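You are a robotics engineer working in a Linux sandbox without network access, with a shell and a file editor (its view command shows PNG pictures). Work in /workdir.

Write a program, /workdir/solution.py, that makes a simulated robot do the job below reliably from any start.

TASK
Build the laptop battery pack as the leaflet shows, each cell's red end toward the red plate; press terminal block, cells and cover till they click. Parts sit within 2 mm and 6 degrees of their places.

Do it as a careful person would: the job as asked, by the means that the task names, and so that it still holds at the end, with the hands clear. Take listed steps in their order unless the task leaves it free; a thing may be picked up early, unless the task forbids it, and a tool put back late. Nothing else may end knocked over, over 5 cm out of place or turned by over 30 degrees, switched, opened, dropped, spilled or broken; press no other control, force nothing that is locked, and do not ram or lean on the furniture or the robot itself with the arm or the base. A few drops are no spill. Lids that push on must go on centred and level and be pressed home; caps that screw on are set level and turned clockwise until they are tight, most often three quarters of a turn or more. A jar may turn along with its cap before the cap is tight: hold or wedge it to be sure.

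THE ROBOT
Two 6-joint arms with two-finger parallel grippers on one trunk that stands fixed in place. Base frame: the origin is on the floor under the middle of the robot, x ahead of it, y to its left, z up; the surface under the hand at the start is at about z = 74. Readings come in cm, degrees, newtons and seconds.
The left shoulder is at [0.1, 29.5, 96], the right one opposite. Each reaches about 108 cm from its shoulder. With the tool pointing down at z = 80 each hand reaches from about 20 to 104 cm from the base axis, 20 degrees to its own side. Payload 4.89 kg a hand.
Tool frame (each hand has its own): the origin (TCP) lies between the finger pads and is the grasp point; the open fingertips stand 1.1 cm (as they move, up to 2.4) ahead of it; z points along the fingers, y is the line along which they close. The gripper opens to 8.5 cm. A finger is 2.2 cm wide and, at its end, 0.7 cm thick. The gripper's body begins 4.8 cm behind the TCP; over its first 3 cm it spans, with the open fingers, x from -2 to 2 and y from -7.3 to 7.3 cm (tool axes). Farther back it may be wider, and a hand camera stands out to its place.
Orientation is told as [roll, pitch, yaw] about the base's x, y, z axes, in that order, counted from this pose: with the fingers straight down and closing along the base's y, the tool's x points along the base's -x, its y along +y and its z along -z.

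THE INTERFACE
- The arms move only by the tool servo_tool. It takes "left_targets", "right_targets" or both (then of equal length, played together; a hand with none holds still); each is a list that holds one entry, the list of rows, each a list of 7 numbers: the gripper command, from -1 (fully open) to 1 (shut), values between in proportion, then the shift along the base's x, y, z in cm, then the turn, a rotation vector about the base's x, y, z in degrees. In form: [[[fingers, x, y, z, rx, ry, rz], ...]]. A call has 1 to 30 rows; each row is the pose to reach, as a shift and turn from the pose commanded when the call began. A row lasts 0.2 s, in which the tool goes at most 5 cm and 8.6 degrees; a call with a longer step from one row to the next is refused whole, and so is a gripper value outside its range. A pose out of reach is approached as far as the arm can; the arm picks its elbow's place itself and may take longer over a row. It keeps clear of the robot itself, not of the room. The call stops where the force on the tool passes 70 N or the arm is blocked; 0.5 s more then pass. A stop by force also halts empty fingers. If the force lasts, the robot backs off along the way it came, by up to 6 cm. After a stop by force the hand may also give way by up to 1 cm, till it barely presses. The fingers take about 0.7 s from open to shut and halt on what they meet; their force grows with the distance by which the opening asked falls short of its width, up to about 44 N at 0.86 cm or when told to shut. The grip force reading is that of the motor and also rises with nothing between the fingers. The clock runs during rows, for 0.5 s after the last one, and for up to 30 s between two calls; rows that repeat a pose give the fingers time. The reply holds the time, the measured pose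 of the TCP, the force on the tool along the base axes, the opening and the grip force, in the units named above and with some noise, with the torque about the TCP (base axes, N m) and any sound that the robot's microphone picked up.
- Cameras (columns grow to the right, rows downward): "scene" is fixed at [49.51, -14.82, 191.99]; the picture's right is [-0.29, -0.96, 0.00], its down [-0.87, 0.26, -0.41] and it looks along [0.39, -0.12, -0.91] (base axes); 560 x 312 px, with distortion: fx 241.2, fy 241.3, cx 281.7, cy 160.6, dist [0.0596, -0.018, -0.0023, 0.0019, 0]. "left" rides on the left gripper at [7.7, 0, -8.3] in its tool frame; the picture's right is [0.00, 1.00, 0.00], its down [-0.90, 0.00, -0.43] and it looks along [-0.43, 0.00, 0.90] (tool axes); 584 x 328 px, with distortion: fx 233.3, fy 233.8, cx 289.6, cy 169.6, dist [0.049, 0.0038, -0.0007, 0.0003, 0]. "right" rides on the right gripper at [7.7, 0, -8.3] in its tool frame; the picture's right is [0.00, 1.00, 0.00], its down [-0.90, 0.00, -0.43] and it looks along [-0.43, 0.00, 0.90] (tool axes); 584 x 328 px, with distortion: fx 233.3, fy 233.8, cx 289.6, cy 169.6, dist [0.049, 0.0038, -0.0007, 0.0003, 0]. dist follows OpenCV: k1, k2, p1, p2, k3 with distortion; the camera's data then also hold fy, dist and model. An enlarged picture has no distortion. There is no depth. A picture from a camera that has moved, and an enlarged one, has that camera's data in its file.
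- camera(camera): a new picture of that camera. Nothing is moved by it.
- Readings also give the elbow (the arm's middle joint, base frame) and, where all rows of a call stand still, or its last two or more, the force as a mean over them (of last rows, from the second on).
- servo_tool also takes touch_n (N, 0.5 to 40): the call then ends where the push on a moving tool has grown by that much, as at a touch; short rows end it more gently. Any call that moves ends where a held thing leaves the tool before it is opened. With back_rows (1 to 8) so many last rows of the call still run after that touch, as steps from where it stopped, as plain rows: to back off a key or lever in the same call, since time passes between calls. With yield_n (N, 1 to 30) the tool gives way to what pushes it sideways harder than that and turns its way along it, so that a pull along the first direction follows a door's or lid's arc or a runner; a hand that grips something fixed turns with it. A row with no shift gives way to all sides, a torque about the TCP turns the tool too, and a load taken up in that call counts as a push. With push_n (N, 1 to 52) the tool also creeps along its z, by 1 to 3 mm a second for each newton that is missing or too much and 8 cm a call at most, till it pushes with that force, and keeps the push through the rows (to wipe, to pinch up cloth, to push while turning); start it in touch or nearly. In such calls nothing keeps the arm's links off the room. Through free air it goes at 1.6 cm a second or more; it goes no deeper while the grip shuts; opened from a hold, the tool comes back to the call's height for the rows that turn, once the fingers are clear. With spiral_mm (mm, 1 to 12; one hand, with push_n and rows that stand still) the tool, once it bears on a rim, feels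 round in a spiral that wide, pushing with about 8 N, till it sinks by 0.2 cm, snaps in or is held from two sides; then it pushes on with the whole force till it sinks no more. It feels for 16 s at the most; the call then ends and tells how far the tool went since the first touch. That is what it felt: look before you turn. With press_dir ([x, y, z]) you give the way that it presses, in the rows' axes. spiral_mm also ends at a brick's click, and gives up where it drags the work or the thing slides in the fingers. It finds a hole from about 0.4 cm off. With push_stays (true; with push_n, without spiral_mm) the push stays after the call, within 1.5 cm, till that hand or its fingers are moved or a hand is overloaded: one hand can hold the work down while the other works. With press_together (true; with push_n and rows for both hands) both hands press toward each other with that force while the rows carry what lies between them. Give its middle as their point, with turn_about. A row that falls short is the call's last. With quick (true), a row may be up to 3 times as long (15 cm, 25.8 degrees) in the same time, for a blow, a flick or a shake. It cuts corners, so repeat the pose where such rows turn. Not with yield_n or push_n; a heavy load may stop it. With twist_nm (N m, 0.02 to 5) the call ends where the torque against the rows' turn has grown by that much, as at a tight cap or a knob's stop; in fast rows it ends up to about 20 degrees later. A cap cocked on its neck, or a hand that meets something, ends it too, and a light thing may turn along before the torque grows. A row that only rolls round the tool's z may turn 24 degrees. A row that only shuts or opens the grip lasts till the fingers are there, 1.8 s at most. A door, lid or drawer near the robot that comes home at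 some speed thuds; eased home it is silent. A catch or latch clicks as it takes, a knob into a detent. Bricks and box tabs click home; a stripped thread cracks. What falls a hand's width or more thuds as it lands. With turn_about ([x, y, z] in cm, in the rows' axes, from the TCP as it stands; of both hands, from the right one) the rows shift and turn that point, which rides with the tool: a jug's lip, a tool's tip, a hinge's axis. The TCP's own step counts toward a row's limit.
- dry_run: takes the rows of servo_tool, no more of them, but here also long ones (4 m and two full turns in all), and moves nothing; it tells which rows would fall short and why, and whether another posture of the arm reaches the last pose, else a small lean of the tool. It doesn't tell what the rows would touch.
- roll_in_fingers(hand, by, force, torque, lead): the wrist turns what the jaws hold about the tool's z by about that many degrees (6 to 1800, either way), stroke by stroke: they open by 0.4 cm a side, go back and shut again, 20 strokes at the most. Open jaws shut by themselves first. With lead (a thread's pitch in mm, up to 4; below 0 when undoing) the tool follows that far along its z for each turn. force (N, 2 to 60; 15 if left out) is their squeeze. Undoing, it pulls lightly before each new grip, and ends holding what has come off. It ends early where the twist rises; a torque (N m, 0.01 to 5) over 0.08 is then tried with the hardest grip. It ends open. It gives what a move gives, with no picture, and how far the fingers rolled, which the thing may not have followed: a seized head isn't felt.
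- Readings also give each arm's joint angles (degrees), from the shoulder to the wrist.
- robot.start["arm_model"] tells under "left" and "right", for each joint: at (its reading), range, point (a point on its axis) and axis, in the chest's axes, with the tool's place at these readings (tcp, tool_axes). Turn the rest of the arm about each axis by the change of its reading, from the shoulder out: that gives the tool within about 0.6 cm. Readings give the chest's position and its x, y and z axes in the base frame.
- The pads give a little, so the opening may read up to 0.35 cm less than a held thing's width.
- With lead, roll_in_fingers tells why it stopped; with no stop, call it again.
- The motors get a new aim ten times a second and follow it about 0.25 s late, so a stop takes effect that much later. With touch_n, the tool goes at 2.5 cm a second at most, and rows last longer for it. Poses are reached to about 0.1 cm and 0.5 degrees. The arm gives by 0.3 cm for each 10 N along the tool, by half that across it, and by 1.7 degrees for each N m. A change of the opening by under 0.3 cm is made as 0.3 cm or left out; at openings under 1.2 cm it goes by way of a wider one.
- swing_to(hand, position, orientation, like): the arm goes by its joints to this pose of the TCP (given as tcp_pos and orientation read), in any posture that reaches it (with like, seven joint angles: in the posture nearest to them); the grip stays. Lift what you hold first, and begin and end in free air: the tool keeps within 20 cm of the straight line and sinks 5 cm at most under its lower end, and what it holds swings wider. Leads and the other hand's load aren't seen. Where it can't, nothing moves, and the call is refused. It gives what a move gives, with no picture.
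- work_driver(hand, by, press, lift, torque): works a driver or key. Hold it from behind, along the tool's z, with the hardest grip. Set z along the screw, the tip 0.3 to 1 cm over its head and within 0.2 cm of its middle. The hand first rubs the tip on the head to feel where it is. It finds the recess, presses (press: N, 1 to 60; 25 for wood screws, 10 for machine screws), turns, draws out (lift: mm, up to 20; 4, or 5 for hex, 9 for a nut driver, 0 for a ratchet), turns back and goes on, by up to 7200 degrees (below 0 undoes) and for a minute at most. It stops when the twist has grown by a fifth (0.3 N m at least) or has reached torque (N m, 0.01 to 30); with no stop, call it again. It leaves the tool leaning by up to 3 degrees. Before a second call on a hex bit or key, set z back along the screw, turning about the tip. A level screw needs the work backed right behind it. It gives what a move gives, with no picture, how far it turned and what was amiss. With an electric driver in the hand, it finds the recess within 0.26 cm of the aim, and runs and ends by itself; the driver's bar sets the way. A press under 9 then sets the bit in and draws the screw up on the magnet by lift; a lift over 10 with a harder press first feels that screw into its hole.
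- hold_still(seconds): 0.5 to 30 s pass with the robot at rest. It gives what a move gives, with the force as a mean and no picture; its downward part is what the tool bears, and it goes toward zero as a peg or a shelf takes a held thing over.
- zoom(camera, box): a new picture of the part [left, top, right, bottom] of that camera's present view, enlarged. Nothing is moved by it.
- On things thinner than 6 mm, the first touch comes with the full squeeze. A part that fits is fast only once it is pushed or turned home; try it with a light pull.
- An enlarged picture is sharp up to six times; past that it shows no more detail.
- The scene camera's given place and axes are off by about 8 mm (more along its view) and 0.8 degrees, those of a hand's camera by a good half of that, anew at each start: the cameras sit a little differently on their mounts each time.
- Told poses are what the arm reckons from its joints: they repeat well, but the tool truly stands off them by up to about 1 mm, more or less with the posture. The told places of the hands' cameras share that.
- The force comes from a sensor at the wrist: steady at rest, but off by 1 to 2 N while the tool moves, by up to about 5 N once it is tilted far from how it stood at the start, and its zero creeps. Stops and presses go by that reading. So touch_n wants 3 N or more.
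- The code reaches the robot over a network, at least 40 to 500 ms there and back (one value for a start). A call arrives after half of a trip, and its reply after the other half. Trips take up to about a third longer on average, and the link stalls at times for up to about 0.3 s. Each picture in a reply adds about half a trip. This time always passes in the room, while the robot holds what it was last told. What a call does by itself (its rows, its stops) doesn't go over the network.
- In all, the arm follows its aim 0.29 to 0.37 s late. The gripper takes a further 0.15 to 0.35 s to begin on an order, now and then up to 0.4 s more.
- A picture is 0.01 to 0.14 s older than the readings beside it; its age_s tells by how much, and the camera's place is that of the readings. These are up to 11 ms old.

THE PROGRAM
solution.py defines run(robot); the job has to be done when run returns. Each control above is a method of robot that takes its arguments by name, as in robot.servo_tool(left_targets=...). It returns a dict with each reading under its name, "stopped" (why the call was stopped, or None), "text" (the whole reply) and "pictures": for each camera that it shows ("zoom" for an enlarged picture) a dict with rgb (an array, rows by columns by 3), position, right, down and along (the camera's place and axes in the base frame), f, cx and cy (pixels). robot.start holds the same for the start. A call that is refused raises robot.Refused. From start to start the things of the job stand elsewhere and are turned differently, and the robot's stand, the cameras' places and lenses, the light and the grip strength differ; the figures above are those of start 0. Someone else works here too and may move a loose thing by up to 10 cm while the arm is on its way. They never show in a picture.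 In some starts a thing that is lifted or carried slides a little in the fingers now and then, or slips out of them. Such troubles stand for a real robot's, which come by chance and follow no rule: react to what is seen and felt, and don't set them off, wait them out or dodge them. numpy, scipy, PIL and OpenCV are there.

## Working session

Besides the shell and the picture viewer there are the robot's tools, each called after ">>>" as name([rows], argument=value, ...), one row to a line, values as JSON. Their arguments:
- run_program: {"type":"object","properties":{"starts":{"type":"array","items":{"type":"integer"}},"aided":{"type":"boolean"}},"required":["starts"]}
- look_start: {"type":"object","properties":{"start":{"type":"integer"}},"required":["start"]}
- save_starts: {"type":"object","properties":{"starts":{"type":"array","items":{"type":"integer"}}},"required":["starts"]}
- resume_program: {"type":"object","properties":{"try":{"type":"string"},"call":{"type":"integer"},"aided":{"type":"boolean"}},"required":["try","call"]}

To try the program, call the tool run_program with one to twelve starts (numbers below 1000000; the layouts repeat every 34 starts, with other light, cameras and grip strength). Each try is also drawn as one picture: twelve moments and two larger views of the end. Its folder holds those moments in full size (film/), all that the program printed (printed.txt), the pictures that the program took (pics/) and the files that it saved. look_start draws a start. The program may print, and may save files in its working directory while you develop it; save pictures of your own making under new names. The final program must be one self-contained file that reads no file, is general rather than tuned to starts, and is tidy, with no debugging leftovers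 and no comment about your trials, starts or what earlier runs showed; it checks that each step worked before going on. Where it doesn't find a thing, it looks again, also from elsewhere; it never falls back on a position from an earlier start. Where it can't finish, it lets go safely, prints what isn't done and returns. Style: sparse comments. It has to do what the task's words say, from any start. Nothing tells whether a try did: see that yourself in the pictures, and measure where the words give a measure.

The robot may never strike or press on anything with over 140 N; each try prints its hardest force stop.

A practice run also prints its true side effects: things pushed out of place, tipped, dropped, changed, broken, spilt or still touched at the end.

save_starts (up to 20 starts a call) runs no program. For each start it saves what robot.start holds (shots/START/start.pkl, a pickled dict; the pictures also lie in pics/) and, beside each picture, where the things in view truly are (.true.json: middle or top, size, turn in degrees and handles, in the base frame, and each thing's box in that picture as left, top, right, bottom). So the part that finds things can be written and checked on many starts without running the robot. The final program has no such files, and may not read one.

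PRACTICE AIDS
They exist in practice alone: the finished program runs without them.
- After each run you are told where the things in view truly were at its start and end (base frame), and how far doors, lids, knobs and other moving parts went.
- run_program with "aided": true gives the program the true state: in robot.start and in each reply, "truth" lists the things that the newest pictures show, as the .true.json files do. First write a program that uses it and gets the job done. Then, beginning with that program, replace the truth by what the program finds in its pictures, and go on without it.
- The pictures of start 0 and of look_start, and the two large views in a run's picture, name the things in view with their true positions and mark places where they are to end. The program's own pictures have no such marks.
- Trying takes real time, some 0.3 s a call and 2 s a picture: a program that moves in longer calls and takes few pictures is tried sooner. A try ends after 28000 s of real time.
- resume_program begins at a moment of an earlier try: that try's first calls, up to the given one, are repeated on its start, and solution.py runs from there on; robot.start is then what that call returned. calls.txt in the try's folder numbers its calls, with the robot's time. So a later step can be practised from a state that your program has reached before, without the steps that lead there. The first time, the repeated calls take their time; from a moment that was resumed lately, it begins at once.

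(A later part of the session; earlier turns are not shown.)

```bash
cd /workdir; sed -n 1,380p dev/p3_work.py
```

```text
# ---------------------------------------------------------------- choosing a hold

BITE = {CELL: 1.16, COVER: 0.95, BLOCK: 0.45}
AXES = np.r_[np.eye(3), -np.eye(3)]


class Hold:
    """A way to take a part, in the part's own frame. The z of face is the side that is to be up afterwards,
    its y the line of the jaws. use: "fit" it, "stand" it on edge with the other hand, or set it "aside"."""

    def __init__(self, grip, face, width, slack, use):
        self.grip, self.face, self.width, self.use = grip, face, width, use
        self.opening = max(width + slack, 1.25)

    def centred(self, held):
        """The part's pose in the grip frame once the jaws have centred and squared it."""
        return Pose(held.p * (1, 0, 1), turned(swing(held.R @ self.face.R[:, 1], (0, 1, 0))) @ held.R)


def holds(part, pose):
    """Yields (effort, hold) for the ways to take a part that lies so."""
    for up, across, slack in product(AXES, AXES, (1.4, 0.6)):
        if (pose.R @ up)[2] < 0.55 or up @ across:
            continue
        face = Pose((0, 0, 0), np.c_[np.cross(across, up), across, up])
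        length, width, height = 2 * np.abs(face.R.T @ part.half)
        if width > 7:
            continue
        tips, tight = at(z=tip_depth(width)), 0.5 * (slack < 1)
        proper = up[2] > 0 and across[0 if part is BLOCK else 1] != 0
        shifts = np.array([0, -0.5, 0.5, -1, 1]) * max(0.5, length * 0.17)
        rolls = (0, -3, 3, -6, 6) if part is COVER else (0,)
        for shift, lean, roll in product(shifts, (0, -10, 10, -25, 25), rolls):
            bite = min(BITE.get(part, 0.7), height - 0.05) - 1.1 * abs(np.sin(np.radians(lean)))
            grip = face @ at(shift, 0, height / 2 - bite, 0, lean, roll) @ tips
            use = "aside"
            if proper and abs(lean) <= 10 and (part is not BLOCK or shift == lean == 0):
                use = "fit"
            elif height < 0.5 and across[2] and lean == 0 and length / 2 - shift > 2.6:
                use = "stand"
            effort = 6 * (1 - up[2]) + 6 * (use == "aside") + 0.3 * abs(shift) + 0.06 * abs(lean) + 0.4 * abs(roll)
            yield effort + tight + 0.05 * (pose @ grip).tilt, Hold(grip, face, width, slack, use)
        if part is BLOCK:
            # Taken with the hand leaning one way and set down leaning the other, it rolls onto its next side.
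            for lean in (55, -35):
                side, (sine, cosine) = np.sign(lean), np.abs(at(yaw=lean).R[1, :2])
                x, z = max(1.1 * cosine + 0.1, length - 0.75), max(1.1 * sine + 0.1, height - 0.75)
                grip = face @ at(side * (x - length / 2), 0, z - height / 2, 0, lean) @ tips
                after = face @ at(pitch=90 * side)
                yield 6 * (1 - after.R[2, 2]) + 7.5 + tight, Hold(grip, after, width, slack, "aside")


def surface(part):
    """Points all over a part, in its own frame."""
    if part is CELL:
        return np.array([(x, CELL_RADIUS * np.cos(a), CELL_RADIUS * np.sin(a))
                         for x in np.linspace(-1, 1, 18) * part.half[0] for a in np.radians(np.arange(0, 360, 20))])
    points = np.array(list(product(*(np.linspace(-h, h, int(h / 0.2) + 2) for h in part.half))))
    return points[(np.abs(points) > part.half - 1e-6).any(1)]


def shell_surface():
    along, across = np.arange(-11.3, 13.4, 0.35), np.arange(-2.25, 3.3, 0.35)
    return np.array([(x, y, 0) for x in np.arange(-12.5, 14.6, 0.5) for y in np.arange(-3.2, 4.3, 0.5)]
                    + [(x, y, RIB_TOP) for x in along for y in (-2.25, 0, 2.25, 3.2)]
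                    + [(x, y, RIB_TOP) for x in (-11.3, 13.3) for y in across]
                    + [(x, y, 1.5) for x in (-11.0, 13.0) for y in (-1.9, 2.85)])


def finger_corners(opening):
    boxes = [(low + high) / 2 + corners(1, 1, -1, 1) * (high - low) / 2 for low, high in finger_boxes(opening)]
    return np.concatenate([box * (1, side, 1) for box in boxes for side in (-1, 1)])


def room_for(grip, openings, cloud):
    """How near the fingers come to these points; below 0 where they would be in the way."""
    q = grip.inv() @ cloud
    q[:, 1] = np.abs(q[:, 1])
    room = 1.0
    for low, high in (box for opening in openings for box in finger_boxes(opening)):
        room = np.maximum(low - q, q - high).max(1).min(initial=room)
    return room


# ---------------------------------------------------------------- the job

STEPS = [(RED, at(10.5, 0.05, 0.85, 90)), (BLUE, at(-10.5, 0.05, 0.85, 90)),
         (LINK, at(3.5, 0.05, 0.85, 90)), (LINK, at(-3.5, 0.05, 0.85, 90)),
         (BOARD, at(0, CHANNEL_Y, 0.85)), (BLOCK, at(12.68, 0.475, 0.75, 90)),
         *((CELL, at(bay * PLATE_PITCH, row * ROW_Y, 0.92)) for row in (1, -1) for bay in (-1, 0, 1)),
         (COVER, at(*SHELL_MIDDLE, 1.45))]
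PARTS = (COVER, CELL, RED, BLUE, LINK, BOARD, BLOCK)
CLICKING = (BLOCK, CELL, COVER)
CARRY_HEIGHT = 3.3
TURNING_ROOM = ((-22, -14), (28, 6))
MAP_SCALE = 4
PARKED = at(40, 38, 112)
HAND_POINTS = [(-8, 0, 9), (0, -4.5, 6), (0, 4.5, 6), (0, 0, 1)]


class Missed(Exception):
    """A try that did not work out; it can be made again."""


class Unseated(Missed):
    """The part was let go at its seat but does not sit in it."""


def alike(part, pose):
    """The poses in which a part is as good as in this one."""
    return [pose] if part in CLICKING else [pose, pose @ at(yaw=180)]


def follow_marks(view, shell):
    """The shell's pose, brought up to date by those of its marks that the view shows."""
    rows, misses = [np.diag([0.2, 0.2, 3.0])], [np.zeros(3)]
    for point, ray in read_marks(view, shell):
        eye, way = shell.inv() @ view.camera.p, shell.R.T @ view.camera.R @ (*ray, 1)
        rows.append([[1, 0, -point[1]], [0, 1, point[0]]])
        misses.append((eye - way * eye[2] / way[2] - point)[:2])
    x, y, turn = np.linalg.lstsq(np.concatenate(rows), np.concatenate(misses), rcond=None)[0]
    return shell @ at(x, y, 0, np.degrees(turn))


def in_hand(part, held, view):
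    """The held part's pose in the grip frame, after whatever sliding the view shows."""
    grip, views = view.grip, [view.unmasked()]
    firm, share = track(part, grip @ held, views, (0.01, 0.05, 0.01, 0.1, 0.1, 0.3), (0.25, 0.12), grip.R)
    slid, better = track(part, firm, views, (0.15, 0.002, 0.2, 0.1, 6, 0.05), (0.4, 0.25, 0.12), grip.R)
    return grip.inv() @ (slid if better > share + 0.12 else firm)


def lies_in(part, pose, seat):
    """Whether a part lies so near its seat that it needs no more than a press."""
    if part not in CLICKING:
        return any(pose.near(way, 0.17, 5) for way in alike(part, seat))
    off = seat.inv() @ pose
    return np.hypot(*off.p[:2]) < 0.3 and off.p[2] < 0.6 and np.linalg.norm(seat.turn_to(pose)) < 6


class Builder:
    def __init__(self, robot):
        self.hand, self.helper = Hand(robot, "right"), Hand(robot, "left")
        self.shell = self.points = self.clutter = self.load = None
        self.leads = {part: [] for part in PARTS}
        self.done, self.landed, self.bad_grips = [], [], []

    @property
    def bench_z(self):
        return self.shell.p[2] - FLOOR

    def inward(self, pose):
        """The pose, drawn in to where the hand can turn without its camera meeting anything."""
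        x, y, z = self.shell.inv() @ pose.p
        return Pose(self.shell @ (*np.clip((x, y), *TURNING_ROOM), z), pose.R)

    def intrudes(self, grip):
        """How far the hand or the arm comes into the space kept clear round the wall, leaflet, shelf and bench-top boxes."""
        hand, limbs = grip @ HAND_POINTS, self.hand.limbs(grip)
        x, y, z = (self.shell.inv() @ np.r_[hand, limbs]).T
        shelf, boxes = np.min([x - 28.5, -27 - y, 15.5 - z], axis=0), np.min([-28 - x, y - 11, 12 - z], axis=0)
        depth = np.max([x - 57, y - 19 - 0.7 * z, shelf, boxes], axis=0) + np.repeat([4.0, 8.0], [len(hand), len(limbs)])
        return max(depth.max(), 11 - z[len(hand):].min(), 0)

    def sticks_out(self, grip):
        """How far the camera stands beyond the open part of the bench; much more where anything intrudes."""
        camera = (self.shell.inv() @ self.hand.camera_at(grip).p)[:2]
        return float(np.linalg.norm(camera - np.clip(camera, (-27, -22), (44, 12))) + 12 * self.intrudes(grip))

    def go(self, *poses, hand=None, **options):
        if (hand or self.hand).move(*poses, **options):
            raise Missed("the hand met something on its way")

    def travel(self, pose):
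        """Empty-handed: up, across and down."""
        hand = self.hand
        start = hand.commanded
        height = max(self.bench_z + 7, min(start.p[2], pose.p[2]))
        way = [p.raised(max(height - p.p[2], 0)) for p in (start, pose)]
        if abs(hand.numbers(pose)[5] - hand.aim[5]) > 25:
            way[1:1] = [self.inward(p) for p in way]
        self.go(*way, pose)

    def lift(self, height):
        self.hand.move(self.hand.commanded @ at(z=height), step=1.5)

    def outlook(self, point, distance):
        """A pose that looks down on a point, leaning out where that is far."""
        for pitch in range(14, -31, -4):
            grip = self.hand.facing(point, 0, pitch, distance)
            if self.hand.reaches(grip, 1.6):
                break
        return grip

    def survey(self, close=False):
        """Looks the bench over; notes where it is bare and, for each kind of part, where one seems to lie."""
        hand, views = self.hand, []
        hand.aim_fingers(1.4)
        columns, rows, distance = ((-22, -4, 14, 32), (-16, -4, 9), 27) if close else ((-17, 21), (-12, 9), 37)
        if (self.shell.inv() @ hand.pose.p)[0] > 0:
            columns = columns[::-1]
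        for k, x in enumerate(columns):
            for y in rows[::-1 if k % 2 else 1]:
                middle = at(*(self.shell @ (x, y, -FLOOR)))
                self.travel(self.outlook(middle @ (distance / 6, 0, 0), distance))
                views.append(hand.look(middle @ corners(0.38 * distance, 0.65 * distance)))
        area = (self.shell @ at(6, -1.5, -FLOOR), 38, 21.5)
        rgb, self.points, seen = mosaic(views, *area, MAP_SCALE)
        shade = np.log(cv2.blur(rgb, (3, 3)) + 6)
        shade -= np.median(shade, axis=(0, 1))
        self.clutter = np.float32(~seen | (np.ptp(shade, axis=2) > 0.13) | (np.abs(shade[..., 1]) > 0.4))
        self.clutter[self.beneath(self.shell @ at(*SHELL_MIDDLE), (13.5, 3.6))] = 3.0
        for part in PARTS:
            found = spot(part, views, *area) if self.wanted(part) else []
            self.leads[part] = sorted(((self.rank(part, pose, score), pose) for score, pose in found), key=lambda lead: -lead[0])

    def beneath(self, pose, half):
        return (np.abs(pose.levelled().inv() @ self.points)[..., :2] < half).all(2)

    def rank(self, part, pose, score):
        """Discounts look-alikes. Of several, one on the shell goes first, then the cell that could soonest roll off the bench."""
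        x, y, _ = self.shell.inv() @ pose.p
        if any(kind is part and np.hypot(x - seat.p[0], y - seat.p[1]) < 1.0 for kind, seat in self.done + self.landed):
            return 0.0
        on_shell = abs(x - SHELL_MIDDLE[0]) < 14.5 and abs(y - SHELL_MIDDLE[1]) < 3.6
        if part in (CELL, LINK) and on_shell:
            return 1.5 * score
        if part is CELL:
            return min(score, 0.7) - 0.002 * y
        other = COVER if part is BLOCK else CELL
        on_other = any(value > 0.65 and (np.abs(lead.inv() @ pose.p) < other.half + (0, 0, 9)).all()
                       for value, lead in self.leads[other])
        return score * (0.6 if y > 16.5 or on_other or part is BLOCK and on_shell else 1.0)

    def is_fitted(self, pose):
        """Whether a part that is in its seat already takes up this place."""
        return any((np.abs((self.shell @ seat).inv() @ pose.p) < part.half + 0.2).all() for part, seat in self.done + self.landed)

    def wanted(self, part):
        """The seats for this kind of part that are still to be filled."""
        return [seat for kind, seat in STEPS if kind is part and (kind, seat) not in self.done]

    def obstacles(self, near, views):
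        """Points on the shell and on the parts around this place."""
        cloud = [self.shell @ shell_surface()] + [self.shell @ seat @ surface(part) for part, seat in self.done + self.landed]
        for part in PARTS:
            for score, pose in self.leads[part][:len(self.wanted(part))]:
                if score > 0.5 and 0.7 < np.linalg.norm((pose.p - near)[:2]) < part.half[0] + 7:
                    seen, share = track(part, pose, views, (0.5, 0.5, 0.4, 1, 3, 5)) if views else (pose, 0)
                    cloud.append((seen if share > 0.6 else pose) @ surface(part))
        cloud = np.concatenate(cloud)
        return cloud[np.linalg.norm(cloud - near, axis=1) < 11]

    def choose_hold(self, part, pose, views, stay=False):
        """The easiest hold that the arm reaches and that leaves the fingers room."""
        hand, options = self.hand, []
        for effort, hold in holds(part, pose):
            grip = pose @ hold.grip
            rise = max(self.bench_z + 0.06 - (grip @ finger_corners(hold.width))[:, 2].min(), 0)
            grip = grip.raised(rise)
            hold.grip = pose.inv() @ grip
            if hand.reaches(grip, 0.5) and hand.reaches(grip @ at(z=3.5), 0.3):
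                effort += (4 * rise + 0.25 * self.sticks_out(grip) + 0.006 * abs(grip.yaw)
                           + (stay and not hand.pose.near(grip, 6, 15))
                           + 5 * sum(grip.near(bad, 0.3, 5) for bad in self.bad_grips))
                options.append((effort, hold))
        if not options:
            raise Missed(f"the {part.name} is out of reach")
        cloud, best = self.obstacles(pose.p, views), (np.inf, None)
        for effort, hold in sorted(options, key=lambda option: option[0]):
            if effort > best[0]:
                break
            room = room_for(pose @ hold.grip, (hold.opening, hold.width), cloud)
            effort += 6 * max(0.25 - room, 0) + 10 * (room < 0)
            if effort < best[0]:
                best = (effort, hold)
        return best[1]

    def examine(self, part, pose):
        """Looks at a part from one side or two; gives the views, its pose and how well they agree."""
        hand, views = self.hand, []
        side = np.sign(at(yaw=pose.yaw).R[:, 1] @ (self.shell.p - pose.p)) or 1.0
        grips = [[at(*pose.p[:2], self.bench_z + 10.5, pose.yaw) @ at(0, y * side, 0, turn) @ at(2) for y in (9, -8, 16)]
                 for turn in (0, 180)]
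        first, second, spare = min(grips, key=lambda g: 0.01 * abs(g[0].yaw) + self.sticks_out(g[0]))
        hand.aim_fingers(1.4)
        for station in (first, spare if self.intrudes(second) else second):
            self.travel(hand.within_reach(station))
            views.append(hand.look(pose @ part.box(2.0), self.shell))
            seen, share = recognise(part, views, pose, self.bench_z)
            if share < 0.25 or share > 0.8 and part in CLICKING and seen.tilt < 5 and lowest(part, seen) < self.bench_z + 0.25:
                break
        return views, seen, share

    def approach(self, part, pose):
        """Gives the part's pose and a hold on it, from just above it. One that has fallen into a seat is left there."""
        hand = self.hand
        sides, pose, share = self.examine(part, pose)
        views = sides
        for _ in range(4):
            if share < (0.65 if part is BLOCK else 0.5) or agreement(part, pose, views[-1:]) < 0.3 or self.is_fitted(pose):
                break
            for seat in self.wanted(part):
                if lies_in(part, pose, self.shell @ seat):
                    self.landed.append((part, seat))
                    return None
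            hold = self.choose_hold(part, pose, views, stay=views != sides)
            above = pose @ hold.grip @ at(z=3.5)
            hand.aim_fingers(hold.opening)
            if views != sides and hand.pose.near(above, 1.5, 15):
                return pose, hold
            self.travel(above)
            views = sides + [hand.look(pose @ part.box(2.0 if part is CELL else 1.2), self.shell)]
            pose, share = recognise(part, views, pose, self.bench_z)
        return None

    def find(self, part, seat):
        for search, tries in (("known", 1), ("wide", 2), ("wide", 3), ("close", 6), ("close", 6)):
            if search != "known":
                self.survey(search == "close")
            for _ in range(tries):
                found = None
                if (part, seat) not in self.landed and self.leads[part] and self.leads[part][0][0] > 0:
                    found = self.approach(part, self.leads[part].pop(0)[1])
                if found or (part, seat) in self.landed:
                    return found
        raise Failed(f"the {part.name} was not found")

    def take(self, part, pose, hold):
        """Grips the part and lifts it; gives its pose in the grip frame."""
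        hand, grip = self.hand, pose @ hold.grip
        flat = part not in CLICKING and abs(hold.face.R[1, 2]) > 0.5
        hand.follow_reading()
        self.go(grip @ at(z=2.0))
        if hand.touch(grip @ at(z=-0.3 * flat), 4.0, 0.3) and flat:
            hand.press(3.0)
        if hand.pose.near(grip, 0.3 + 0.1 * flat, 3):
            if hand.grasp(hold.width, flat * (hold.width - 0.45)):
                held = hold.centred(hand.pose.inv() @ pose)
                self.load = (part, held, hold)
                if not hand.touch(hand.commanded @ at(z=1.2), 15.0, 0.4):
                    if lowest(part, pose) < self.bench_z + 0.25 and pose.tilt < 3:
                        self.clutter[self.beneath(pose, part.half[:2] + 1.0)] = 0.0
                    return held
            hand.set_opening(hold.opening)
        self.bad_grips.append(grip)
        raise Missed(f"the {part.name} was not gripped")

    def crowding(self, half_x, half_y):
        """For each point of the bench, how much stands within these distances of it."""
        return cv2.blur(self.clutter, (int(2 * half_x * MAP_SCALE) | 1, int(2 * half_y * MAP_SCALE) | 1))

    def route(self, part, start, end):
        """Where to turn and where to come in from, so that a part that slips is likely to fall on bare mat."""
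        places = (self.shell.inv() @ self.points)[..., :2]
        turns = places[::4, ::4].reshape(-1, 2)
        turns = turns[(np.clip(turns, *TURNING_ROOM) == turns).all(1)]
        start_xy, end_xy = ((self.shell.inv() @ pose.p)[:2] for pose in (start, end))
        passing, turning = (self.crowding(k * part.half[0] + 1, k * part.half[0] + 1) for k in (0.5, 0.85))

        def look_up(values, xy):
            column, row = np.moveaxis(np.round((xy - places[0, 0]) * MAP_SCALE).astype(int), -1, 0)
            return values[np.clip(row, 0, values.shape[0] - 1), np.clip(column, 0, values.shape[1] - 1)]

        def leg(a, b):
            along = a + (b - a) * np.linspace(0, 1, 25)[:, None, None]
            return (look_up(passing, along).mean(0) + 0.12) * np.linalg.norm(b - a, axis=-1) / 3.0

        rows, options = abs(wrap(end.yaw - start.yaw)) / 8 + 1, []
        for lane in (-5.5, 6.5):
            beside = np.array([end_xy[0], lane])
            cost = leg(start_xy, turns) + rows * look_up(turning, turns) + leg(turns, beside) + leg(beside[None], end_xy)
            options.append((cost.min(), turns[cost.argmin()], beside))
        return [self.shell @ (*xy, 0) for xy in min(options, key=lambda option: option[0])[1:]]

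    def carry(self, part, held, goal, into_shell=False):
        """Takes the held part, just clear of everything, to above the goal."""
        start, end = (p.raised(max(self.bench_z + CARRY_HEIGHT - lowest(part, p), 0)) for p in (self.hand.commanded @ held, goal))
```

```bash
cd /workdir; sed -n 381,900p dev/p3_work.py; cat dev/dbg.py dev/x_rand.py dev/lib.py dev/rep.sh dev/build.sh
```

```text
        stops = [(self.inward(start).p, start), (self.inward(end).p, end)]
        if into_shell:
            turn, beside = (end.p, end.p) if part is COVER else self.route(part, start, end)
            stops = [(turn, start), (turn, end), (beside, end)]
        way = [start, *(Pose((*place[:2], max(start.p[2], end.p[2])), pose.R) for place, pose in stops), end]
        self.go(*(p @ held.inv() for p in way), step=3.0)
        return end

    def let_go(self, width):
        self.hand.set_opening(max(1.4, width + 0.45))
        self.lift(4.0)

    def free_spot(self, half_x, half_y, effort):
        """The point that has bare mat this far around it at the least effort, and the whole effort there."""
        x, y = np.moveaxis(self.shell.inv() @ self.points, -1, 0)[:2]
        effort = (effort + 64 * half_x * half_y * self.crowding(half_x, half_y)
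                  + 3 * np.maximum(np.abs(x - 3) - 24, 0) + 3 * np.maximum(np.abs(y + 3) - 11, 0))
        return self.points[np.unravel_index(effort.argmin(), effort.shape)], effort.min()

    def set_aside(self, part, held, hold):
        """Puts the held part down on bare mat, where it can be taken properly."""
        hand = self.hand
        now = hand.commanded @ held
        distance = np.linalg.norm((self.points - now.p)[..., :2], axis=2)
        far = np.maximum(np.linalg.norm((self.points - hand.shoulder)[..., :2], axis=2) - 80, 0)
        effort, ways = 0.1 * distance + 20 * (distance < 3) + far, []
        for _ in range(6):
            place, bother = self.free_spot(part.half[0] + 1.8, part.half[1] + 2.6, effort)
            effort = effort + 100 * (np.linalg.norm(self.points - place, axis=2) < 7)
            for turn in range(0, 360, 30):
                way = at(*place, self.shell.yaw + turn) @ hold.face.inv()
                way = way.raised(self.bench_z - lowest(part, way))
                if part is BLOCK or abs(way.R[:, 0] @ self.shell.R[:, 1]) < 0.3:
                    ways.append((bother + 200 * (not hand.reaches(way.raised(4) @ held.inv()))
                                 + 3 * self.sticks_out(way @ held.inv()) + 0.02 * np.linalg.norm(now.turn_to(way)), way))
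        goal = min(ways, key=lambda option: option[0])[1]
        self.carry(part, held, goal)
        self.go(goal.raised(1.0) @ held.inv(), step=1.5)
        hand.touch(goal.raised(-0.6) @ held.inv())
        self.let_go(hold.width + 0.5)
        self.leads[part].insert(0, (1.0, goal))

    def stand_on_edge(self, part, held, hold):
        """The left hand takes the end of a part that lay flat and rolls it a quarter turn; the right takes it anew."""
        hand, helper, thickness = self.hand, self.helper, 2 * part.half[1]
        far = sum(np.maximum(np.linalg.norm((self.points - h.shoulder)[..., :2], axis=2) - reach, 0)
                  for h, reach in ((hand, 78), (helper, 90)))
        place, _ = self.free_spot(3.5, 3.5, 10 * far + 0.1 * np.linalg.norm(self.points - hand.pose.p, axis=2))
        heading = np.degrees(np.arctan2(*(helper.shoulder - place)[1::-1]))
        self.carry(part, held, at(*place[:2], self.bench_z + 6, heading, -35) @ hold.face.inv())
        end = at(part.half[0] - min(0.45 * part.half[0], 2.0) + tip_depth(thickness), pitch=90)
        side = min((90, -90), key=lambda turn: (hand.pose @ held @ hold.face @ end @ at(yaw=turn) @ (-1, 0, 0))[0])
        end = end @ at(yaw=side)
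        try:
            helper.aim_fingers(1.7)
            back = hand.pose @ held @ hold.face @ end @ at(z=4)
            self.go(back @ at(z=10), back, hand=helper)
            now = hand.pose @ in_hand(part, held, hand.look(hand.pose @ held @ part.box(1.0))) @ hold.face
            if helper.touch(now @ end, 6.0, 0.5) or not helper.grasp(thickness):
                raise Missed(f"the {part.name} was not handed over")
            self.let_go(hold.width + 0.3)
            self.go(helper.commanded @ at(yaw=side), hand=helper)
            hold = Hold(at(-0.3, 0, part.half[2] - 0.7 + tip_depth(thickness)), at(), thickness, 1.4, "fit")
            hand.aim_fingers(hold.opening)
            self.go(now @ hold.grip @ at(z=2.0))
            if hand.touch(now @ hold.grip, 6.0, 0.5) or not hand.grasp(thickness):
                raise Missed(f"the {part.name} was not handed back")
            held = hold.centred(hand.pose.inv() @ now)
            self.load = (part, held, hold)
        finally:
            helper.set_opening(1.7)
            helper.move(helper.commanded @ at(z=14), PARKED)
        return held, hold

    def feel_in(self, grip, rim, depth):
        """Lowers the held part past the rim of its seat in small steps; whether nothing bore it on the way."""
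        free = self.hand.load_at(grip.raised(rim + 0.4))
        for height in np.linspace(rim + 0.15, depth, int((rim + 0.15 - depth) / 0.11) + 1):
            if self.hand.load_at(grip.raised(height)) - free > 2.2:
                self.go(grip.raised(rim + 0.5))
                return False
        return True

    def lower(self, part, grip, along):
        """Lowers the held part into its seat; whether it went in. Cells and block fit tightly along their length."""
        hand = self.hand
        rim, depth = (1.7, 0.0) if part is CELL else (RIB_TOP, 0.3)
        if part is CELL:
            depth = np.clip(self.shell.p[2] + 1.85 - (grip @ finger_corners(2 * CELL_RADIUS))[:, 2].min(), 0, 1.25)
        hand.follow_reading()
        self.go(grip.raised(hand.aim[2] - grip.p[2]), grip.raised(rim + 0.6), step=1.5)
        if part in (CELL, BLOCK):
            for shift in (0, -0.05, 0.05, -0.11, 0.11, -0.17, 0.17, -0.24, 0.24):
                if self.feel_in(Pose(grip.p + shift * along, grip.R), rim, depth):
                    break
            else:
                return False
            if part is BLOCK:
                hand.touch(hand.commanded.raised(-0.3), 3.0, 0.15)
            return True
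        allowed = 0.55 if part is COVER else 0.3
        hand.touch(grip.raised(-0.3))
        if hand.pose.p[2] - grip.p[2] > allowed:
            hand.play([hand.aim] * 3, push_n=9.0, spiral_mm=3.0)
        return hand.pose.p[2] - grip.p[2] < allowed

    def insert(self, part, seat, held, hold):
        hand = self.hand
        seat = min(alike(part, seat), key=lambda s: abs((self.shell @ s @ held.inv()).yaw))
        hover = self.carry(part, held, self.shell @ seat, into_shell=True)
        for _ in range(3):
            view = hand.look(np.r_[hand.pose @ held @ part.box(0.6), self.shell @ seat @ corners(3, 3)])
            held, self.shell = in_hand(part, held, view), follow_marks(view, self.shell)
            if self.lower(part, self.shell @ seat @ held.inv(), self.shell.R @ seat.R[:, 0]):
                if part is COVER:
                    hand.press(25.0)
                self.let_go(hold.width)
                return
            self.go(hover @ held.inv(), step=1.0)
        raise Missed(f"the {part.name} did not go in")

    def press(self, part, seat, along, force):
        """Presses on a seated part with shut fingers; gives how far it then stands above its seat."""
        hand = self.hand
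        top = (self.shell @ seat @ (along, 0, part.half[2])) + (0, 0, tip_depth(0))
        tips = min((at(*top, self.shell.yaw + turn) for turn in (0, 180)), key=lambda p: abs(wrap(p.yaw - hand.pose.yaw)))
        hand.aim_fingers(0)
        self.travel(tips.raised(2.0))
        hand.touch(tips.raised(-0.5), 4.0, 0.4)
        if hand.pose.p[2] - tips.p[2] > 0.3:
            hand.press(10.0)
        if -0.3 < hand.pose.p[2] - tips.p[2] < 0.55:
            hand.press(force)
        height = hand.pose.p[2] - tips.p[2]
        self.lift(3.0)
        return height

    def press_home(self, part, seat, clicks):
        for along, force in ((0, 26.0), (0, 38.0)):
            height = self.press(part, seat, along, force)
            if abs(height) > 0.3:
                raise Unseated(f"the {part.name} does not lie in its seat")
            if self.hand.clicks > clicks:
                break
        if part is COVER:
            for along in (-10, 10):
                self.press(part, seat, along, 26.0)

    def sits(self, part, seat):
        """Whether a picture shows the part in its seat."""
        hand, goal = self.hand, self.shell @ seat
        yaw = min((goal.yaw + turn for turn in ((90, 270) if part is BLOCK else (0, 180))), key=lambda a: abs(wrap(a - hand.pose.yaw)))
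        grip = at(*goal.p[:2], self.shell.p[2] + (18 if part is COVER else 9), yaw)
        if part not in CLICKING:
            grip = grip @ at(0, 8 if (grip.inv() @ self.shell.p)[1] > 0 else -8, 0)
        hand.aim_fingers(8.5 if part in CLICKING else 1.4)
        self.travel(grip)
        view = hand.look(np.r_[goal @ part.box(1.0), goal @ corners(4, 4)], self.shell)
        self.shell = follow_marks(view, self.shell)
        goal = self.shell @ seat
        pose, share = track(part, goal, [view], (0.1, 0.1, 0.03, 1, 0.3, 1), (0.25, 0.12))
        self.checked = (goal.inv() @ pose, share)
        return share > 0.45 and pose.near(goal, 0.3, 8)

    def unload(self):
        """Frees the hand: on bare mat if it can, else on whatever is below."""
        hand = self.hand
        try:
            if hand.holding:
                self.set_aside(*self.load)
        except (Dropped, Missed):
            if hand.holding:
                hand.empty_below = None
                hand.touch(hand.commanded.raised(self.bench_z + 2 - hand.pose.p[2]))
                self.let_go(hand.opening)
        hand.move(hand.commanded.raised(4.0), step=1.5)

    def attempt(self, part, seat, clicks):
        """One go at a step; False where the part was only set aside for a better hold."""
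        found = self.find(part, seat)
        self.landed = [step for step in self.landed if step != (part, seat)]
        if found:
            pose, hold = found
            held = self.take(part, pose, hold)
            if hold.use == "aside":
                self.set_aside(part, held, hold)
                return False
            if hold.use == "stand":
                held, hold = self.stand_on_edge(part, held, hold)
            self.insert(part, seat, held, hold)
        if part in CLICKING:
            self.press_home(part, seat, clicks)
        if not self.sits(part, seat):
            raise Unseated(f"the {part.name} is not in its seat")
        return True

    def fit(self, part, seat):
        clicks, self.bad_grips = self.hand.clicks, []
        for _ in range(14):
            try:
                if self.attempt(part, seat, clicks):
                    return
            except (Dropped, Missed) as trouble:
                print(str(trouble) or f"the {part.name} slipped out of the fingers", "- trying again")
                self.unload()
                self.leads[part] = [(1.0, self.shell @ seat)] if isinstance(trouble, Unseated) else []
        raise Failed(f"the {part.name} could not be fitted")

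    def build(self):
        hand = self.hand
        self.helper.move(PARKED)
        hand.move(at(*hand.aim[:2], 112))
        self.shell = calibrate(hand)
        for step in STEPS:
            self.fit(*step)
            self.done.append(step)

    def withdraw(self):
        self.unload()
        self.hand.aim_fingers(8.5)
        self.hand.move(self.hand.within_reach(self.hand.commanded.raised(12.0)))


def run(robot):
    builder = Builder(robot)
    try:
        builder.build()
        print("The battery pack is built.")
    except (Failed, robot.Refused) as trouble:
        print(f"Stopped: {trouble}. Not fitted:", ", ".join(step[0].name for step in STEPS if step not in builder.done))
    builder.withdraw()


# ---- debugging hooks (dev builds only)
import pickle as _pk, sys as _sys, time as _time
np.set_printoptions(precision=2, suppress=True, linewidth=160)
Pose.__repr__ = lambda s: "(%.2f %.2f %.2f | %.1f %.1f %.1f)" % (*s.p, *Rotation.from_matrix(s.R).as_euler('xyz',degrees=True))
import builtins as _bi
def print(*a):
    with open('log.txt', 'a') as f: _bi.print(*a, file=f)
    if a and str(a[0]).startswith(('Stopped', 'The battery')) or 'trying again' in str(a[-1]): _bi.print(*a)
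_n = [0]; EXTRA = {}; B = []; TR = [[]]
_NM = {RED: ('red plus plate', 90), BLUE: ('blue minus plate', 90), LINK: ('yellow link plate', 90), BOARD: ('protection board', 0), BLOCK: ('white terminal block', 90), CELL: ('lithium cell', 0), COVER: ('battery pack cover', 0)}
def _truth(part, pose):
    c = [t for t in TR[0] if t['name'] == _NM[part][0]]
    if not c: return ''
    t = min(c, key=lambda t: np.linalg.norm(t['centre'] - pose.p))
    return 'true-est %s yaw %.1f tilt %s' % (pose.R.T @ (t['centre'] - pose.p), (wrap(t['yaw'] + _NM[part][1] - pose.yaw) + 90) % 180 - 90 if part not in CLICKING else wrap(t['yaw'] + _NM[part][1] - pose.yaw), t.get('tilt'))
def _t(): return '[%.0f v%d]' % (B[0].hand.reply['time'], _n[0])
_zoom = Hand.zoom
def _z(self, box, *a):
    v = _zoom(self, box, *a)
    f = _sys._getframe(1); names = []
    while f and len(names) < 5:
        names.append(f.f_code.co_name); f = f.f_back
    _n[0] += 1
    v.n = _n[0]
    pic = self.reply["pictures"]["zoom"]
    tag = [n for n in names if n not in ("look", "<listcomp>")][0]
    TR[0] = self.reply.get("truth") or []
    if B and B[0].shell is not None: EXTRA['shell'] = (B[0].shell.p, B[0].shell.R); EXTRA['done'] = len(B[0].done)
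    _pk.dump(dict(pic=pic, corr=(self.correction.p, self.correction.R), grip=(v.grip.p, v.grip.R), width=self.opening, cast=self.cast,
                  truth=self.reply.get("truth"), names=names, t=self.reply["time"], extra=dict(EXTRA)), open("v%03d_%s.pkl" % (_n[0], tag), "wb"))
    return v
Hand.zoom = _z
_note = Hand.note
def _nt(self, reply):
    _note(self, reply)
    s = reply.get("stopped")
    keys = tuple(f"{side}_{k}" for side in ("left", "right") for k in ("tcp_pos", "orientation", "wrist_force", "ft_torque", "width", "grasp_force", "joint", "elbow")) + ("left joints", "right joints", "left_mean", "right_mean")
    extra = [l for l in reply["text"].split("\n") if l and not l.startswith(keys + ("chest", "time", "truth")) and not (s and s[:30] in l) and "picture" not in l[:60] and "so far" not in l and "times; it has" not in l]
    if (s and "as much as was asked" not in s) or extra: print("      !", "[%.0f]" % self.reply["time"], (s or "")[:130], [e[:260] for e in extra])
Hand.note = _nt
def _wrap(cls, name, after, before=None):
    old = getattr(cls, name) if cls else globals()[name]
    def new(*a, **k):
        try:
            if before: before(*a, **k)
        except Exception as e: print('dbg error', name, repr(e))
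        r = old(*a, **k)
        try:
            if after: after(r, *a, **k)
        except Exception as e: print('dbg error', name, repr(e))
        return r
    setattr(cls, name, new) if cls else globals().__setitem__(name, new)
_wrap(Builder, '__init__', lambda r, s, robot: B.append(s))
_wrap(None, 'calibrate', lambda r, h: print('shell', r, 'corr', h.correction, 'cast', h.cast, [(np.round(r.inv() @ t['centre'], 2), t['yaw']) for t in TR[0] if 'shell' in t['name']]))
_wrap(Builder, 'fit', None, lambda s, part, seat: print(_t(), '=====', len(s.done), part.name))
_wrap(Builder, 'survey', lambda r, s, *a: print(_t(), 'survey', ' '.join('%s:%s' % (p.name[:4], ','.join('%.2f' % l[0] for l in s.leads[p][:len(s.wanted(p)) + 1])) for p in PARTS)))
def _rb(part, views, rough, z): EXTRA['part'] = part.name; EXTRA['rough'] = (rough.p, rough.R)
_wrap(None, 'recognise', lambda r, part, views, rough, z: print(_t(), ' rec%d' % len(views), B[0].shell.inv() @ r[0], '%.2f' % r[1], _truth(part, r[0])), _rb)
def _tb(s, part, pose, hold): print(_t(), ' hold', hold.grip, 'open %.2f' % hold.opening, hold.use, 'yaw %.0f' % (pose @ hold.grip).yaw)
def _ta(r, s, part, pose, hold): print(_t(), ' taken', '%.2f' % s.hand.opening); EXTRA['held'] = (r.p, r.R); EXTRA['part'] = part.name
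_wrap(Builder, 'take', _ta, _tb)
_wrap(None, 'in_hand', lambda r, part, held, view: print(_t(), ' inhand', held.inv() @ r, _truth(part, view.grip @ r)))
_wrap(None, 'follow_marks', lambda r, view, shell: r.near(shell, .1, .3) or print('      marks %d' % len(read_marks(view, shell)), shell.inv() @ r, [np.round(r.inv() @ t['centre'], 2) for t in TR[0] if 'shell' in t['name']]))
_wrap(Builder, 'lower', lambda r, s, part, grip, *a: print(_t(), ' lower', r, grip.inv() @ s.hand.pose, s.hand.read('wrist_force')))
_wrap(Hand, 'press', lambda r, s, force: print('      press %.0f z %.2f' % (force, s.pose.p[2] - (B[0].shell.p[2] if B[0].shell else 74.63)), s.read('wrist_force'), s.read('ft_torque')))
_wrap(Builder, 'press', lambda r, s, *a: print(_t(), ' pressed %.2f' % r))
_wrap(Builder, 'sits', lambda r, s, part, seat: print(_t(), ' sits', r, s.checked[0], '%.2f' % s.checked[1], _truth(part, s.shell @ seat)))
_wrap(Builder, 'set_aside', lambda r, s, part, *a: print(_t(), ' aside', s.shell.inv() @ s.leads[part][0][1]))
_wrap(Builder, 'route', lambda r, s, part, start, end: print('      route', *[np.round((s.shell.inv() @ p)[:2]) for p in (start.p, *r, end.p)]))
_wrap(Hand, 'grasp', lambda r, s, *a: s.side == 'left' and print(_t(), ' left grasp', r, s.opening, s.read('wrist_force'), s.pose, s.commanded, s.read('joint angles')))
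_wrap(Builder, 'stand_on_edge', lambda r, s, part, *a: print(_t(), ' stood', r[0], s.hand.opening))
_wrap(Builder, 'feel_in', lambda r, s, grip, *a: r or print(_t(), ' feel_in miss'))
_wrap(Hand, 'touch', lambda r, s, pose, *a: r and s.pose.p[2] - pose.p[2] > 0.9 and print(_t(), ' ! early touch %.2f' % (s.pose.p[2] - pose.p[2]), s.read('wrist_force'), s.read('ft_torque')))
_pl = Hand.play
def _play(self, aims, **o):
    r = _pl(self, aims, **o)
    if not o and not r and not self.holding and np.linalg.norm(self.read('wrist_force')) > 5 and self.pose.tilt < 20: print('      ! force', self.side, self.read('wrist_force'), self.read('ft_torque'), self.pose)
    return r
Hand.play = _play


_st = dict(rng=None, left=None, n={})
_grasp = Hand.grasp
def _g(self, *a):
    r = _grasp(self, *a)
    if _st['rng'] is None: _st['rng'] = np.random.default_rng(int(abs(B[0].shell.p.sum()) * 1e4))
    k = len(B[0].done)
    _st['left'] = None
    if r and self.side == 'right' and not B[0].helper.holding and _st['n'].get(k, 0) < 1 and _st['rng'].random() < (0.75 if k < 6 or k == 12 else 0.4):
        _st['left'] = _st['rng'].uniform(6, 48)
    return r
Hand.grasp = _g
_p2 = Hand.play
def _pd(self, aims, **o):
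    if self.side == 'right' and self.holding and _st['left'] is not None:
        if _st['left'] < len(aims) and not o:
            k = max(int(_st['left']), 0); _st['left'] = None
            step = len(B[0].done); _st['n'][step] = _st['n'].get(step, 0) + 1
            aims = (aims + [aims[-1]] * 5)[:k + 5][:30]
            start = self.commanded
            f = float(np.clip(1 - 2 * (max(self.opening, 0.7) + 0.7) / 8.5, -1, 1))
            rows = [[float(v) for v in (self.fingers if i < k - 2 else f, *(a[:3] - start.p), *start.turn_to(self.posed(a)))] for i, a in enumerate(aims)]
            self.note(self.robot.servo_tool(right_targets=[rows]))
            self.follow_reading(); self.fingers, self.empty_below = f, None
            print(_t(), ' ! FORCED DROP at', B[0].shell.inv() @ self.posed(aims[min(k + 1, len(aims) - 1)]))
            raise Dropped
        _st['left'] -= len(aims) + 2.5
    return _p2(self, aims, **o)
Hand.play = _pd
import sys,glob,pickle,os
import numpy as np,cv2
from PIL import Image
for f in ('p1_core','p2_see','p3_work'):
    if os.path.exists(f'/workdir/dev/{f}.py'): exec(open(f'/workdir/dev/{f}.py').read())
np.set_printoptions(precision=2, suppress=True, linewidth=160)
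Pose.__repr__ = lambda s: "(%.2f %.2f %.2f | %.1f %.1f %.1f)" % (*s.p, *Rotation.from_matrix(s.R).as_euler('xyz',degrees=True))
CAST={k:np.array(v)/(1.01,1,1.02) for k,v in {'008_start12':(1.06,1,.96),'008_start0':(.98,1,1.02),'008_start3':(1.05,1,.92),'008_start16':(1.09,1,.95),'006_start5':(1.04,1,.94)}.items()}
def load(run,k):
    d=pickle.load(open(glob.glob(f'/workdir/runs/{run}/v{k:03d}_*.pkl')[0],'rb'))
    v=View(d['pic'],Pose(*d['corr']),d.get('cast',CAST.get(run,np.ones(3))),Pose(*d['grip']),d['width'],Pose(*d['extra']['shell']) if 'shell' in d['extra'] else None); v.d=d
    return v
def mont(ims,cols,sc=1,out='/tmp/m.png'):
    ims=[cv2.resize(np.clip(i,0,255).astype(np.uint8),None,fx=sc,fy=sc,interpolation=cv2.INTER_AREA) for i in ims]
    ims=[np.dstack([i]*3) if i.ndim==2 else i for i in ims]
    h=max(i.shape[0] for i in ims);w=max(i.shape[1] for i in ims)
    ims=[np.pad(i,((0,h-i.shape[0]),(0,w-i.shape[1]),(0,0))) for i in ims]
    while len(ims)%cols: ims.append(ims[0]*0)
    Image.fromarray(np.vstack([np.hstack(ims[i:i+cols]) for i in range(0,len(ims),cols)])).save(out)
def draw(v,part,pose,reach=0.12,im=None):
    im=np.ascontiguousarray(np.clip(v.rgb,0,255).astype(np.uint8)) if im is None else im
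    pts,n,c=find_edges(v,part,pose,reach)
    miss=np.abs(((pose@pts-v.camera.p)*n).sum(1))
    for p,ci,m in zip(v.project(pose@pts),c,miss):
        cv2.circle(im,(int(p[0]*8),int(p[1]*8)),10,(255,0,255) if ci==0 else (0,0,255) if m>.06 else (255,255,255) if ci<1 else (0,255,255),-1,cv2.LINE_AA,3)
    return im
NAMES={'red plus plate':(RED,90),'blue minus plate':(BLUE,90),'yellow link plate':(LINK,90),'protection board':(BOARD,0),'white terminal block':(BLOCK,90),'lithium cell':(CELL,0),'battery pack cover':(COVER,0)}
def truths(T,name):
    return [at(*t['centre'],t['yaw']+NAMES[name][1]) for t in T if t['name']==name]
#!/bin/sh
# short report of a run's logs
for d in /workdir/runs/$1_start*; do echo "== ${d##*/} $(grep -c ===== $d/log.txt) steps; sits: $(grep 'sits' $d/log.txt | sed 's/.*) \([0-9.]*\) .*/\1/' | tr '\n' ' ')"
awk '/=====/{step=$4" "$5} /trying again|Stopped|dbg error|sits False|lower False|aside|stand |marks|  ! /{ if ($0 !~ /heard: snap/) print "  " step ":" $0 }' $d/log.txt | sed 's/; the commanded pose is now the measured one//; s/  */ /g; s/stopped in //' | cut -c1-${2:-150}; done
#!/bin/sh
cd /workdir
if [ "$1" = final ]; then cat dev/p1_core.py dev/p2_see.py dev/p3_work.py > solution.py
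else cat dev/p1_core.py dev/p2_see.py dev/p3_work.py dev/dbg.py $1 > solution.py; fi
python3 -c "import solution" && python3 -m pyflakes solution.py 2>/dev/null; wc -l solution.py
```

```bash
cd /workdir; ls runs | tail -12; tail -40 runs/020_start12/log.txt | cut -c1-170
```

```text
018_start4
018_start6
018_start8
019_start6
020_start0
020_start11
020_start12
020_start14
020_start15
020_start17
020_start5
020_start9
[1030 v157]  inhand (0.01 0.01 0.01 | 0.0 0.0 -0.0) true-est [ 0.08 -0.   -0.11] yaw -0.3 tilt 1
[1044 v157]  lower True (0.01 0.06 1.23 | 0.2 0.0 -0.3) [ 0.3 -0.2 -1.2]
      ! [1054]  ['heard: snap']
      press 26 z 4.04 [-6.5 -1.1 26.7] [0.07 0.23 0.01]
[1055 v157]  pressed -0.18
[1057 v158]  sits True (-0.06 0.01 -0.01 | 0.0 0.1 -0.1) 0.78 true-est [-0.07  0.05 -0.06] yaw 0.0 tilt 6
[1057 v158] ===== 12 cover
[1059 v159]  rec1 (16.19 12.19 -0.02 | -0.2 0.4 12.0) 0.86 true-est [-0.04  0.1  -0.11] yaw 0.0 tilt 0
[1062 v160]  rec2 (16.17 12.20 -0.02 | -0.1 0.3 11.8) 0.94 true-est [-0.03  0.08 -0.11] yaw 0.2 tilt 0
[1062 v160]  hold (-0.00 0.00 1.61 | 0.0 0.0 0.0) open 7.00 fit yaw -78
[1071 v160]  taken 5.61
[1074 v161]  inhand (-0.00 -0.03 -0.00 | 0.0 -0.0 -0.1) true-est [ 0.04  0.07 -0.09] yaw 0.1 tilt 0
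[1077 v161]  ! FORCED DROP at (1.01 0.51 4.51 | -0.0 -0.1 0.1)
the cover slipped out of the fingers - trying again
[1092 v165] survey cove:0.62,0.46 cell: plus: minu: link: prot: term:
[1097 v166]  rec1 (0.96 0.48 1.58 | -0.0 0.1 -0.1) 0.77 true-est [-0.03  0.09 -0.12] yaw 0.1 tilt 0
[1100 v167]  rec2 (0.79 -0.49 0.12 | -0.8 -0.8 0.4) 0.39 true-est [0.17 1.04 1.36] yaw -0.4 tilt 0
[1105 v168]  rec1 (4.72 -7.81 3.00 | -18.2 -1.3 90.3) -0.85 true-est [ 8.36  4.1  -0.48] yaw -90.3 tilt 0
[1117 v172] survey cove:0.62,0.46 cell: plus: minu: link: prot: term:
[1123 v173]  rec1 (0.98 0.48 1.61 | -0.1 -0.0 -0.1) 0.77 true-est [-0.05  0.09 -0.14] yaw 0.1 tilt 0
[1126 v174]  rec2 (0.79 -0.52 0.09 | -0.6 -0.2 -0.0) 0.40 true-est [0.15 1.08 1.38] yaw 0.0 tilt 0
[1130 v175]  rec1 (8.77 -9.30 0.27 | 20.0 -6.5 115.7) -0.89 true-est [12.36  2.55 -1.14] yaw -115.7 tilt 0
[1132 v176]  rec1 (11.43 -7.09 2.27 | 0.8 12.3 90.8) -0.75 true-est [ 7.81 10.39  0.72] yaw -90.8 tilt 0
[1161 v188] survey cove:0.63,0.49 cell: plus: minu: link: prot: term:
[1168 v189]  rec1 (1.10 -1.14 2.06 | 1.3 -2.3 -0.7) 0.38 true-est [-0.22  1.69 -0.63] yaw 0.7 tilt 0
[1171 v190]  rec2 (0.98 0.50 1.55 | -0.0 0.1 -0.1) 0.77 true-est [-0.05  0.07 -0.09] yaw 0.1 tilt 0
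[1176 v191]  rec1 (6.13 -6.34 2.36 | -10.8 14.2 76.6) -0.87 true-est [5.57 6.45 1.72] yaw -76.6 tilt 0
[1178 v192]  rec1 (9.83 -6.73 1.84 | -9.4 11.4 79.1) -0.74 true-est [5.46 9.87 2.36] yaw -79.1 tilt 0
[1180 v193]  rec1 (14.12 -7.53 0.89 | -0.3 3.0 110.0) -0.76 true-est [12.08  9.62  1.25] yaw -110.0 tilt 0
[1184 v194]  rec1 (-16.67 -7.96 1.45 | 6.9 -22.6 30.2) -0.81 true-est [18.02 -2.37 -7.24] yaw -30.2 tilt 0
[1187 v195]  rec1 (-7.84 -7.12 1.76 | 5.0 -0.4 83.4) -0.72 true-est [ 8.65 -7.83  0.32] yaw -83.4 tilt 0
[1216 v207] survey cove:0.63,0.49 cell: plus: minu: link: prot: term:
[1223 v208]  rec1 (1.02 -0.86 1.67 | -0.0 -0.2 -0.1) 0.38 true-est [-0.09  1.43 -0.21] yaw 0.2 tilt 0
[1226 v209]  rec2 (0.97 0.49 1.57 | -0.0 0.1 -0.1) 0.77 true-est [-0.04  0.08 -0.11] yaw 0.1 tilt 0
[1231 v210]  rec1 (6.86 -7.04 0.98 | -8.6 6.6 80.8) -0.88 true-est [6.46 6.81 2.27] yaw -80.8 tilt 0
[1232 v211]  rec1 (10.39 -6.49 1.28 | -8.2 10.5 80.6) -0.75 true-est [ 5.31 10.21  2.65] yaw -80.6 tilt 0
[1235 v212]  rec1 (13.92 -7.92 1.21 | -0.7 3.2 108.9) -0.74 true-est [12.21  9.52  1.05] yaw -108.9 tilt 0
[1238 v213]  rec1 (-14.71 -6.20 2.21 | -6.3 2.7 51.2) -0.86 true-est [15.1  -7.89 -0.92] yaw -51.2 tilt 0
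[1241 v214]  rec1 (-14.59 -11.44 2.25 | 21.2 -14.3 -111.8) -0.73 true-est [-16.59  10.51  -0.42] yaw 111.8 tilt 0
Stopped: the cover was not found. Not fitted: cover
```

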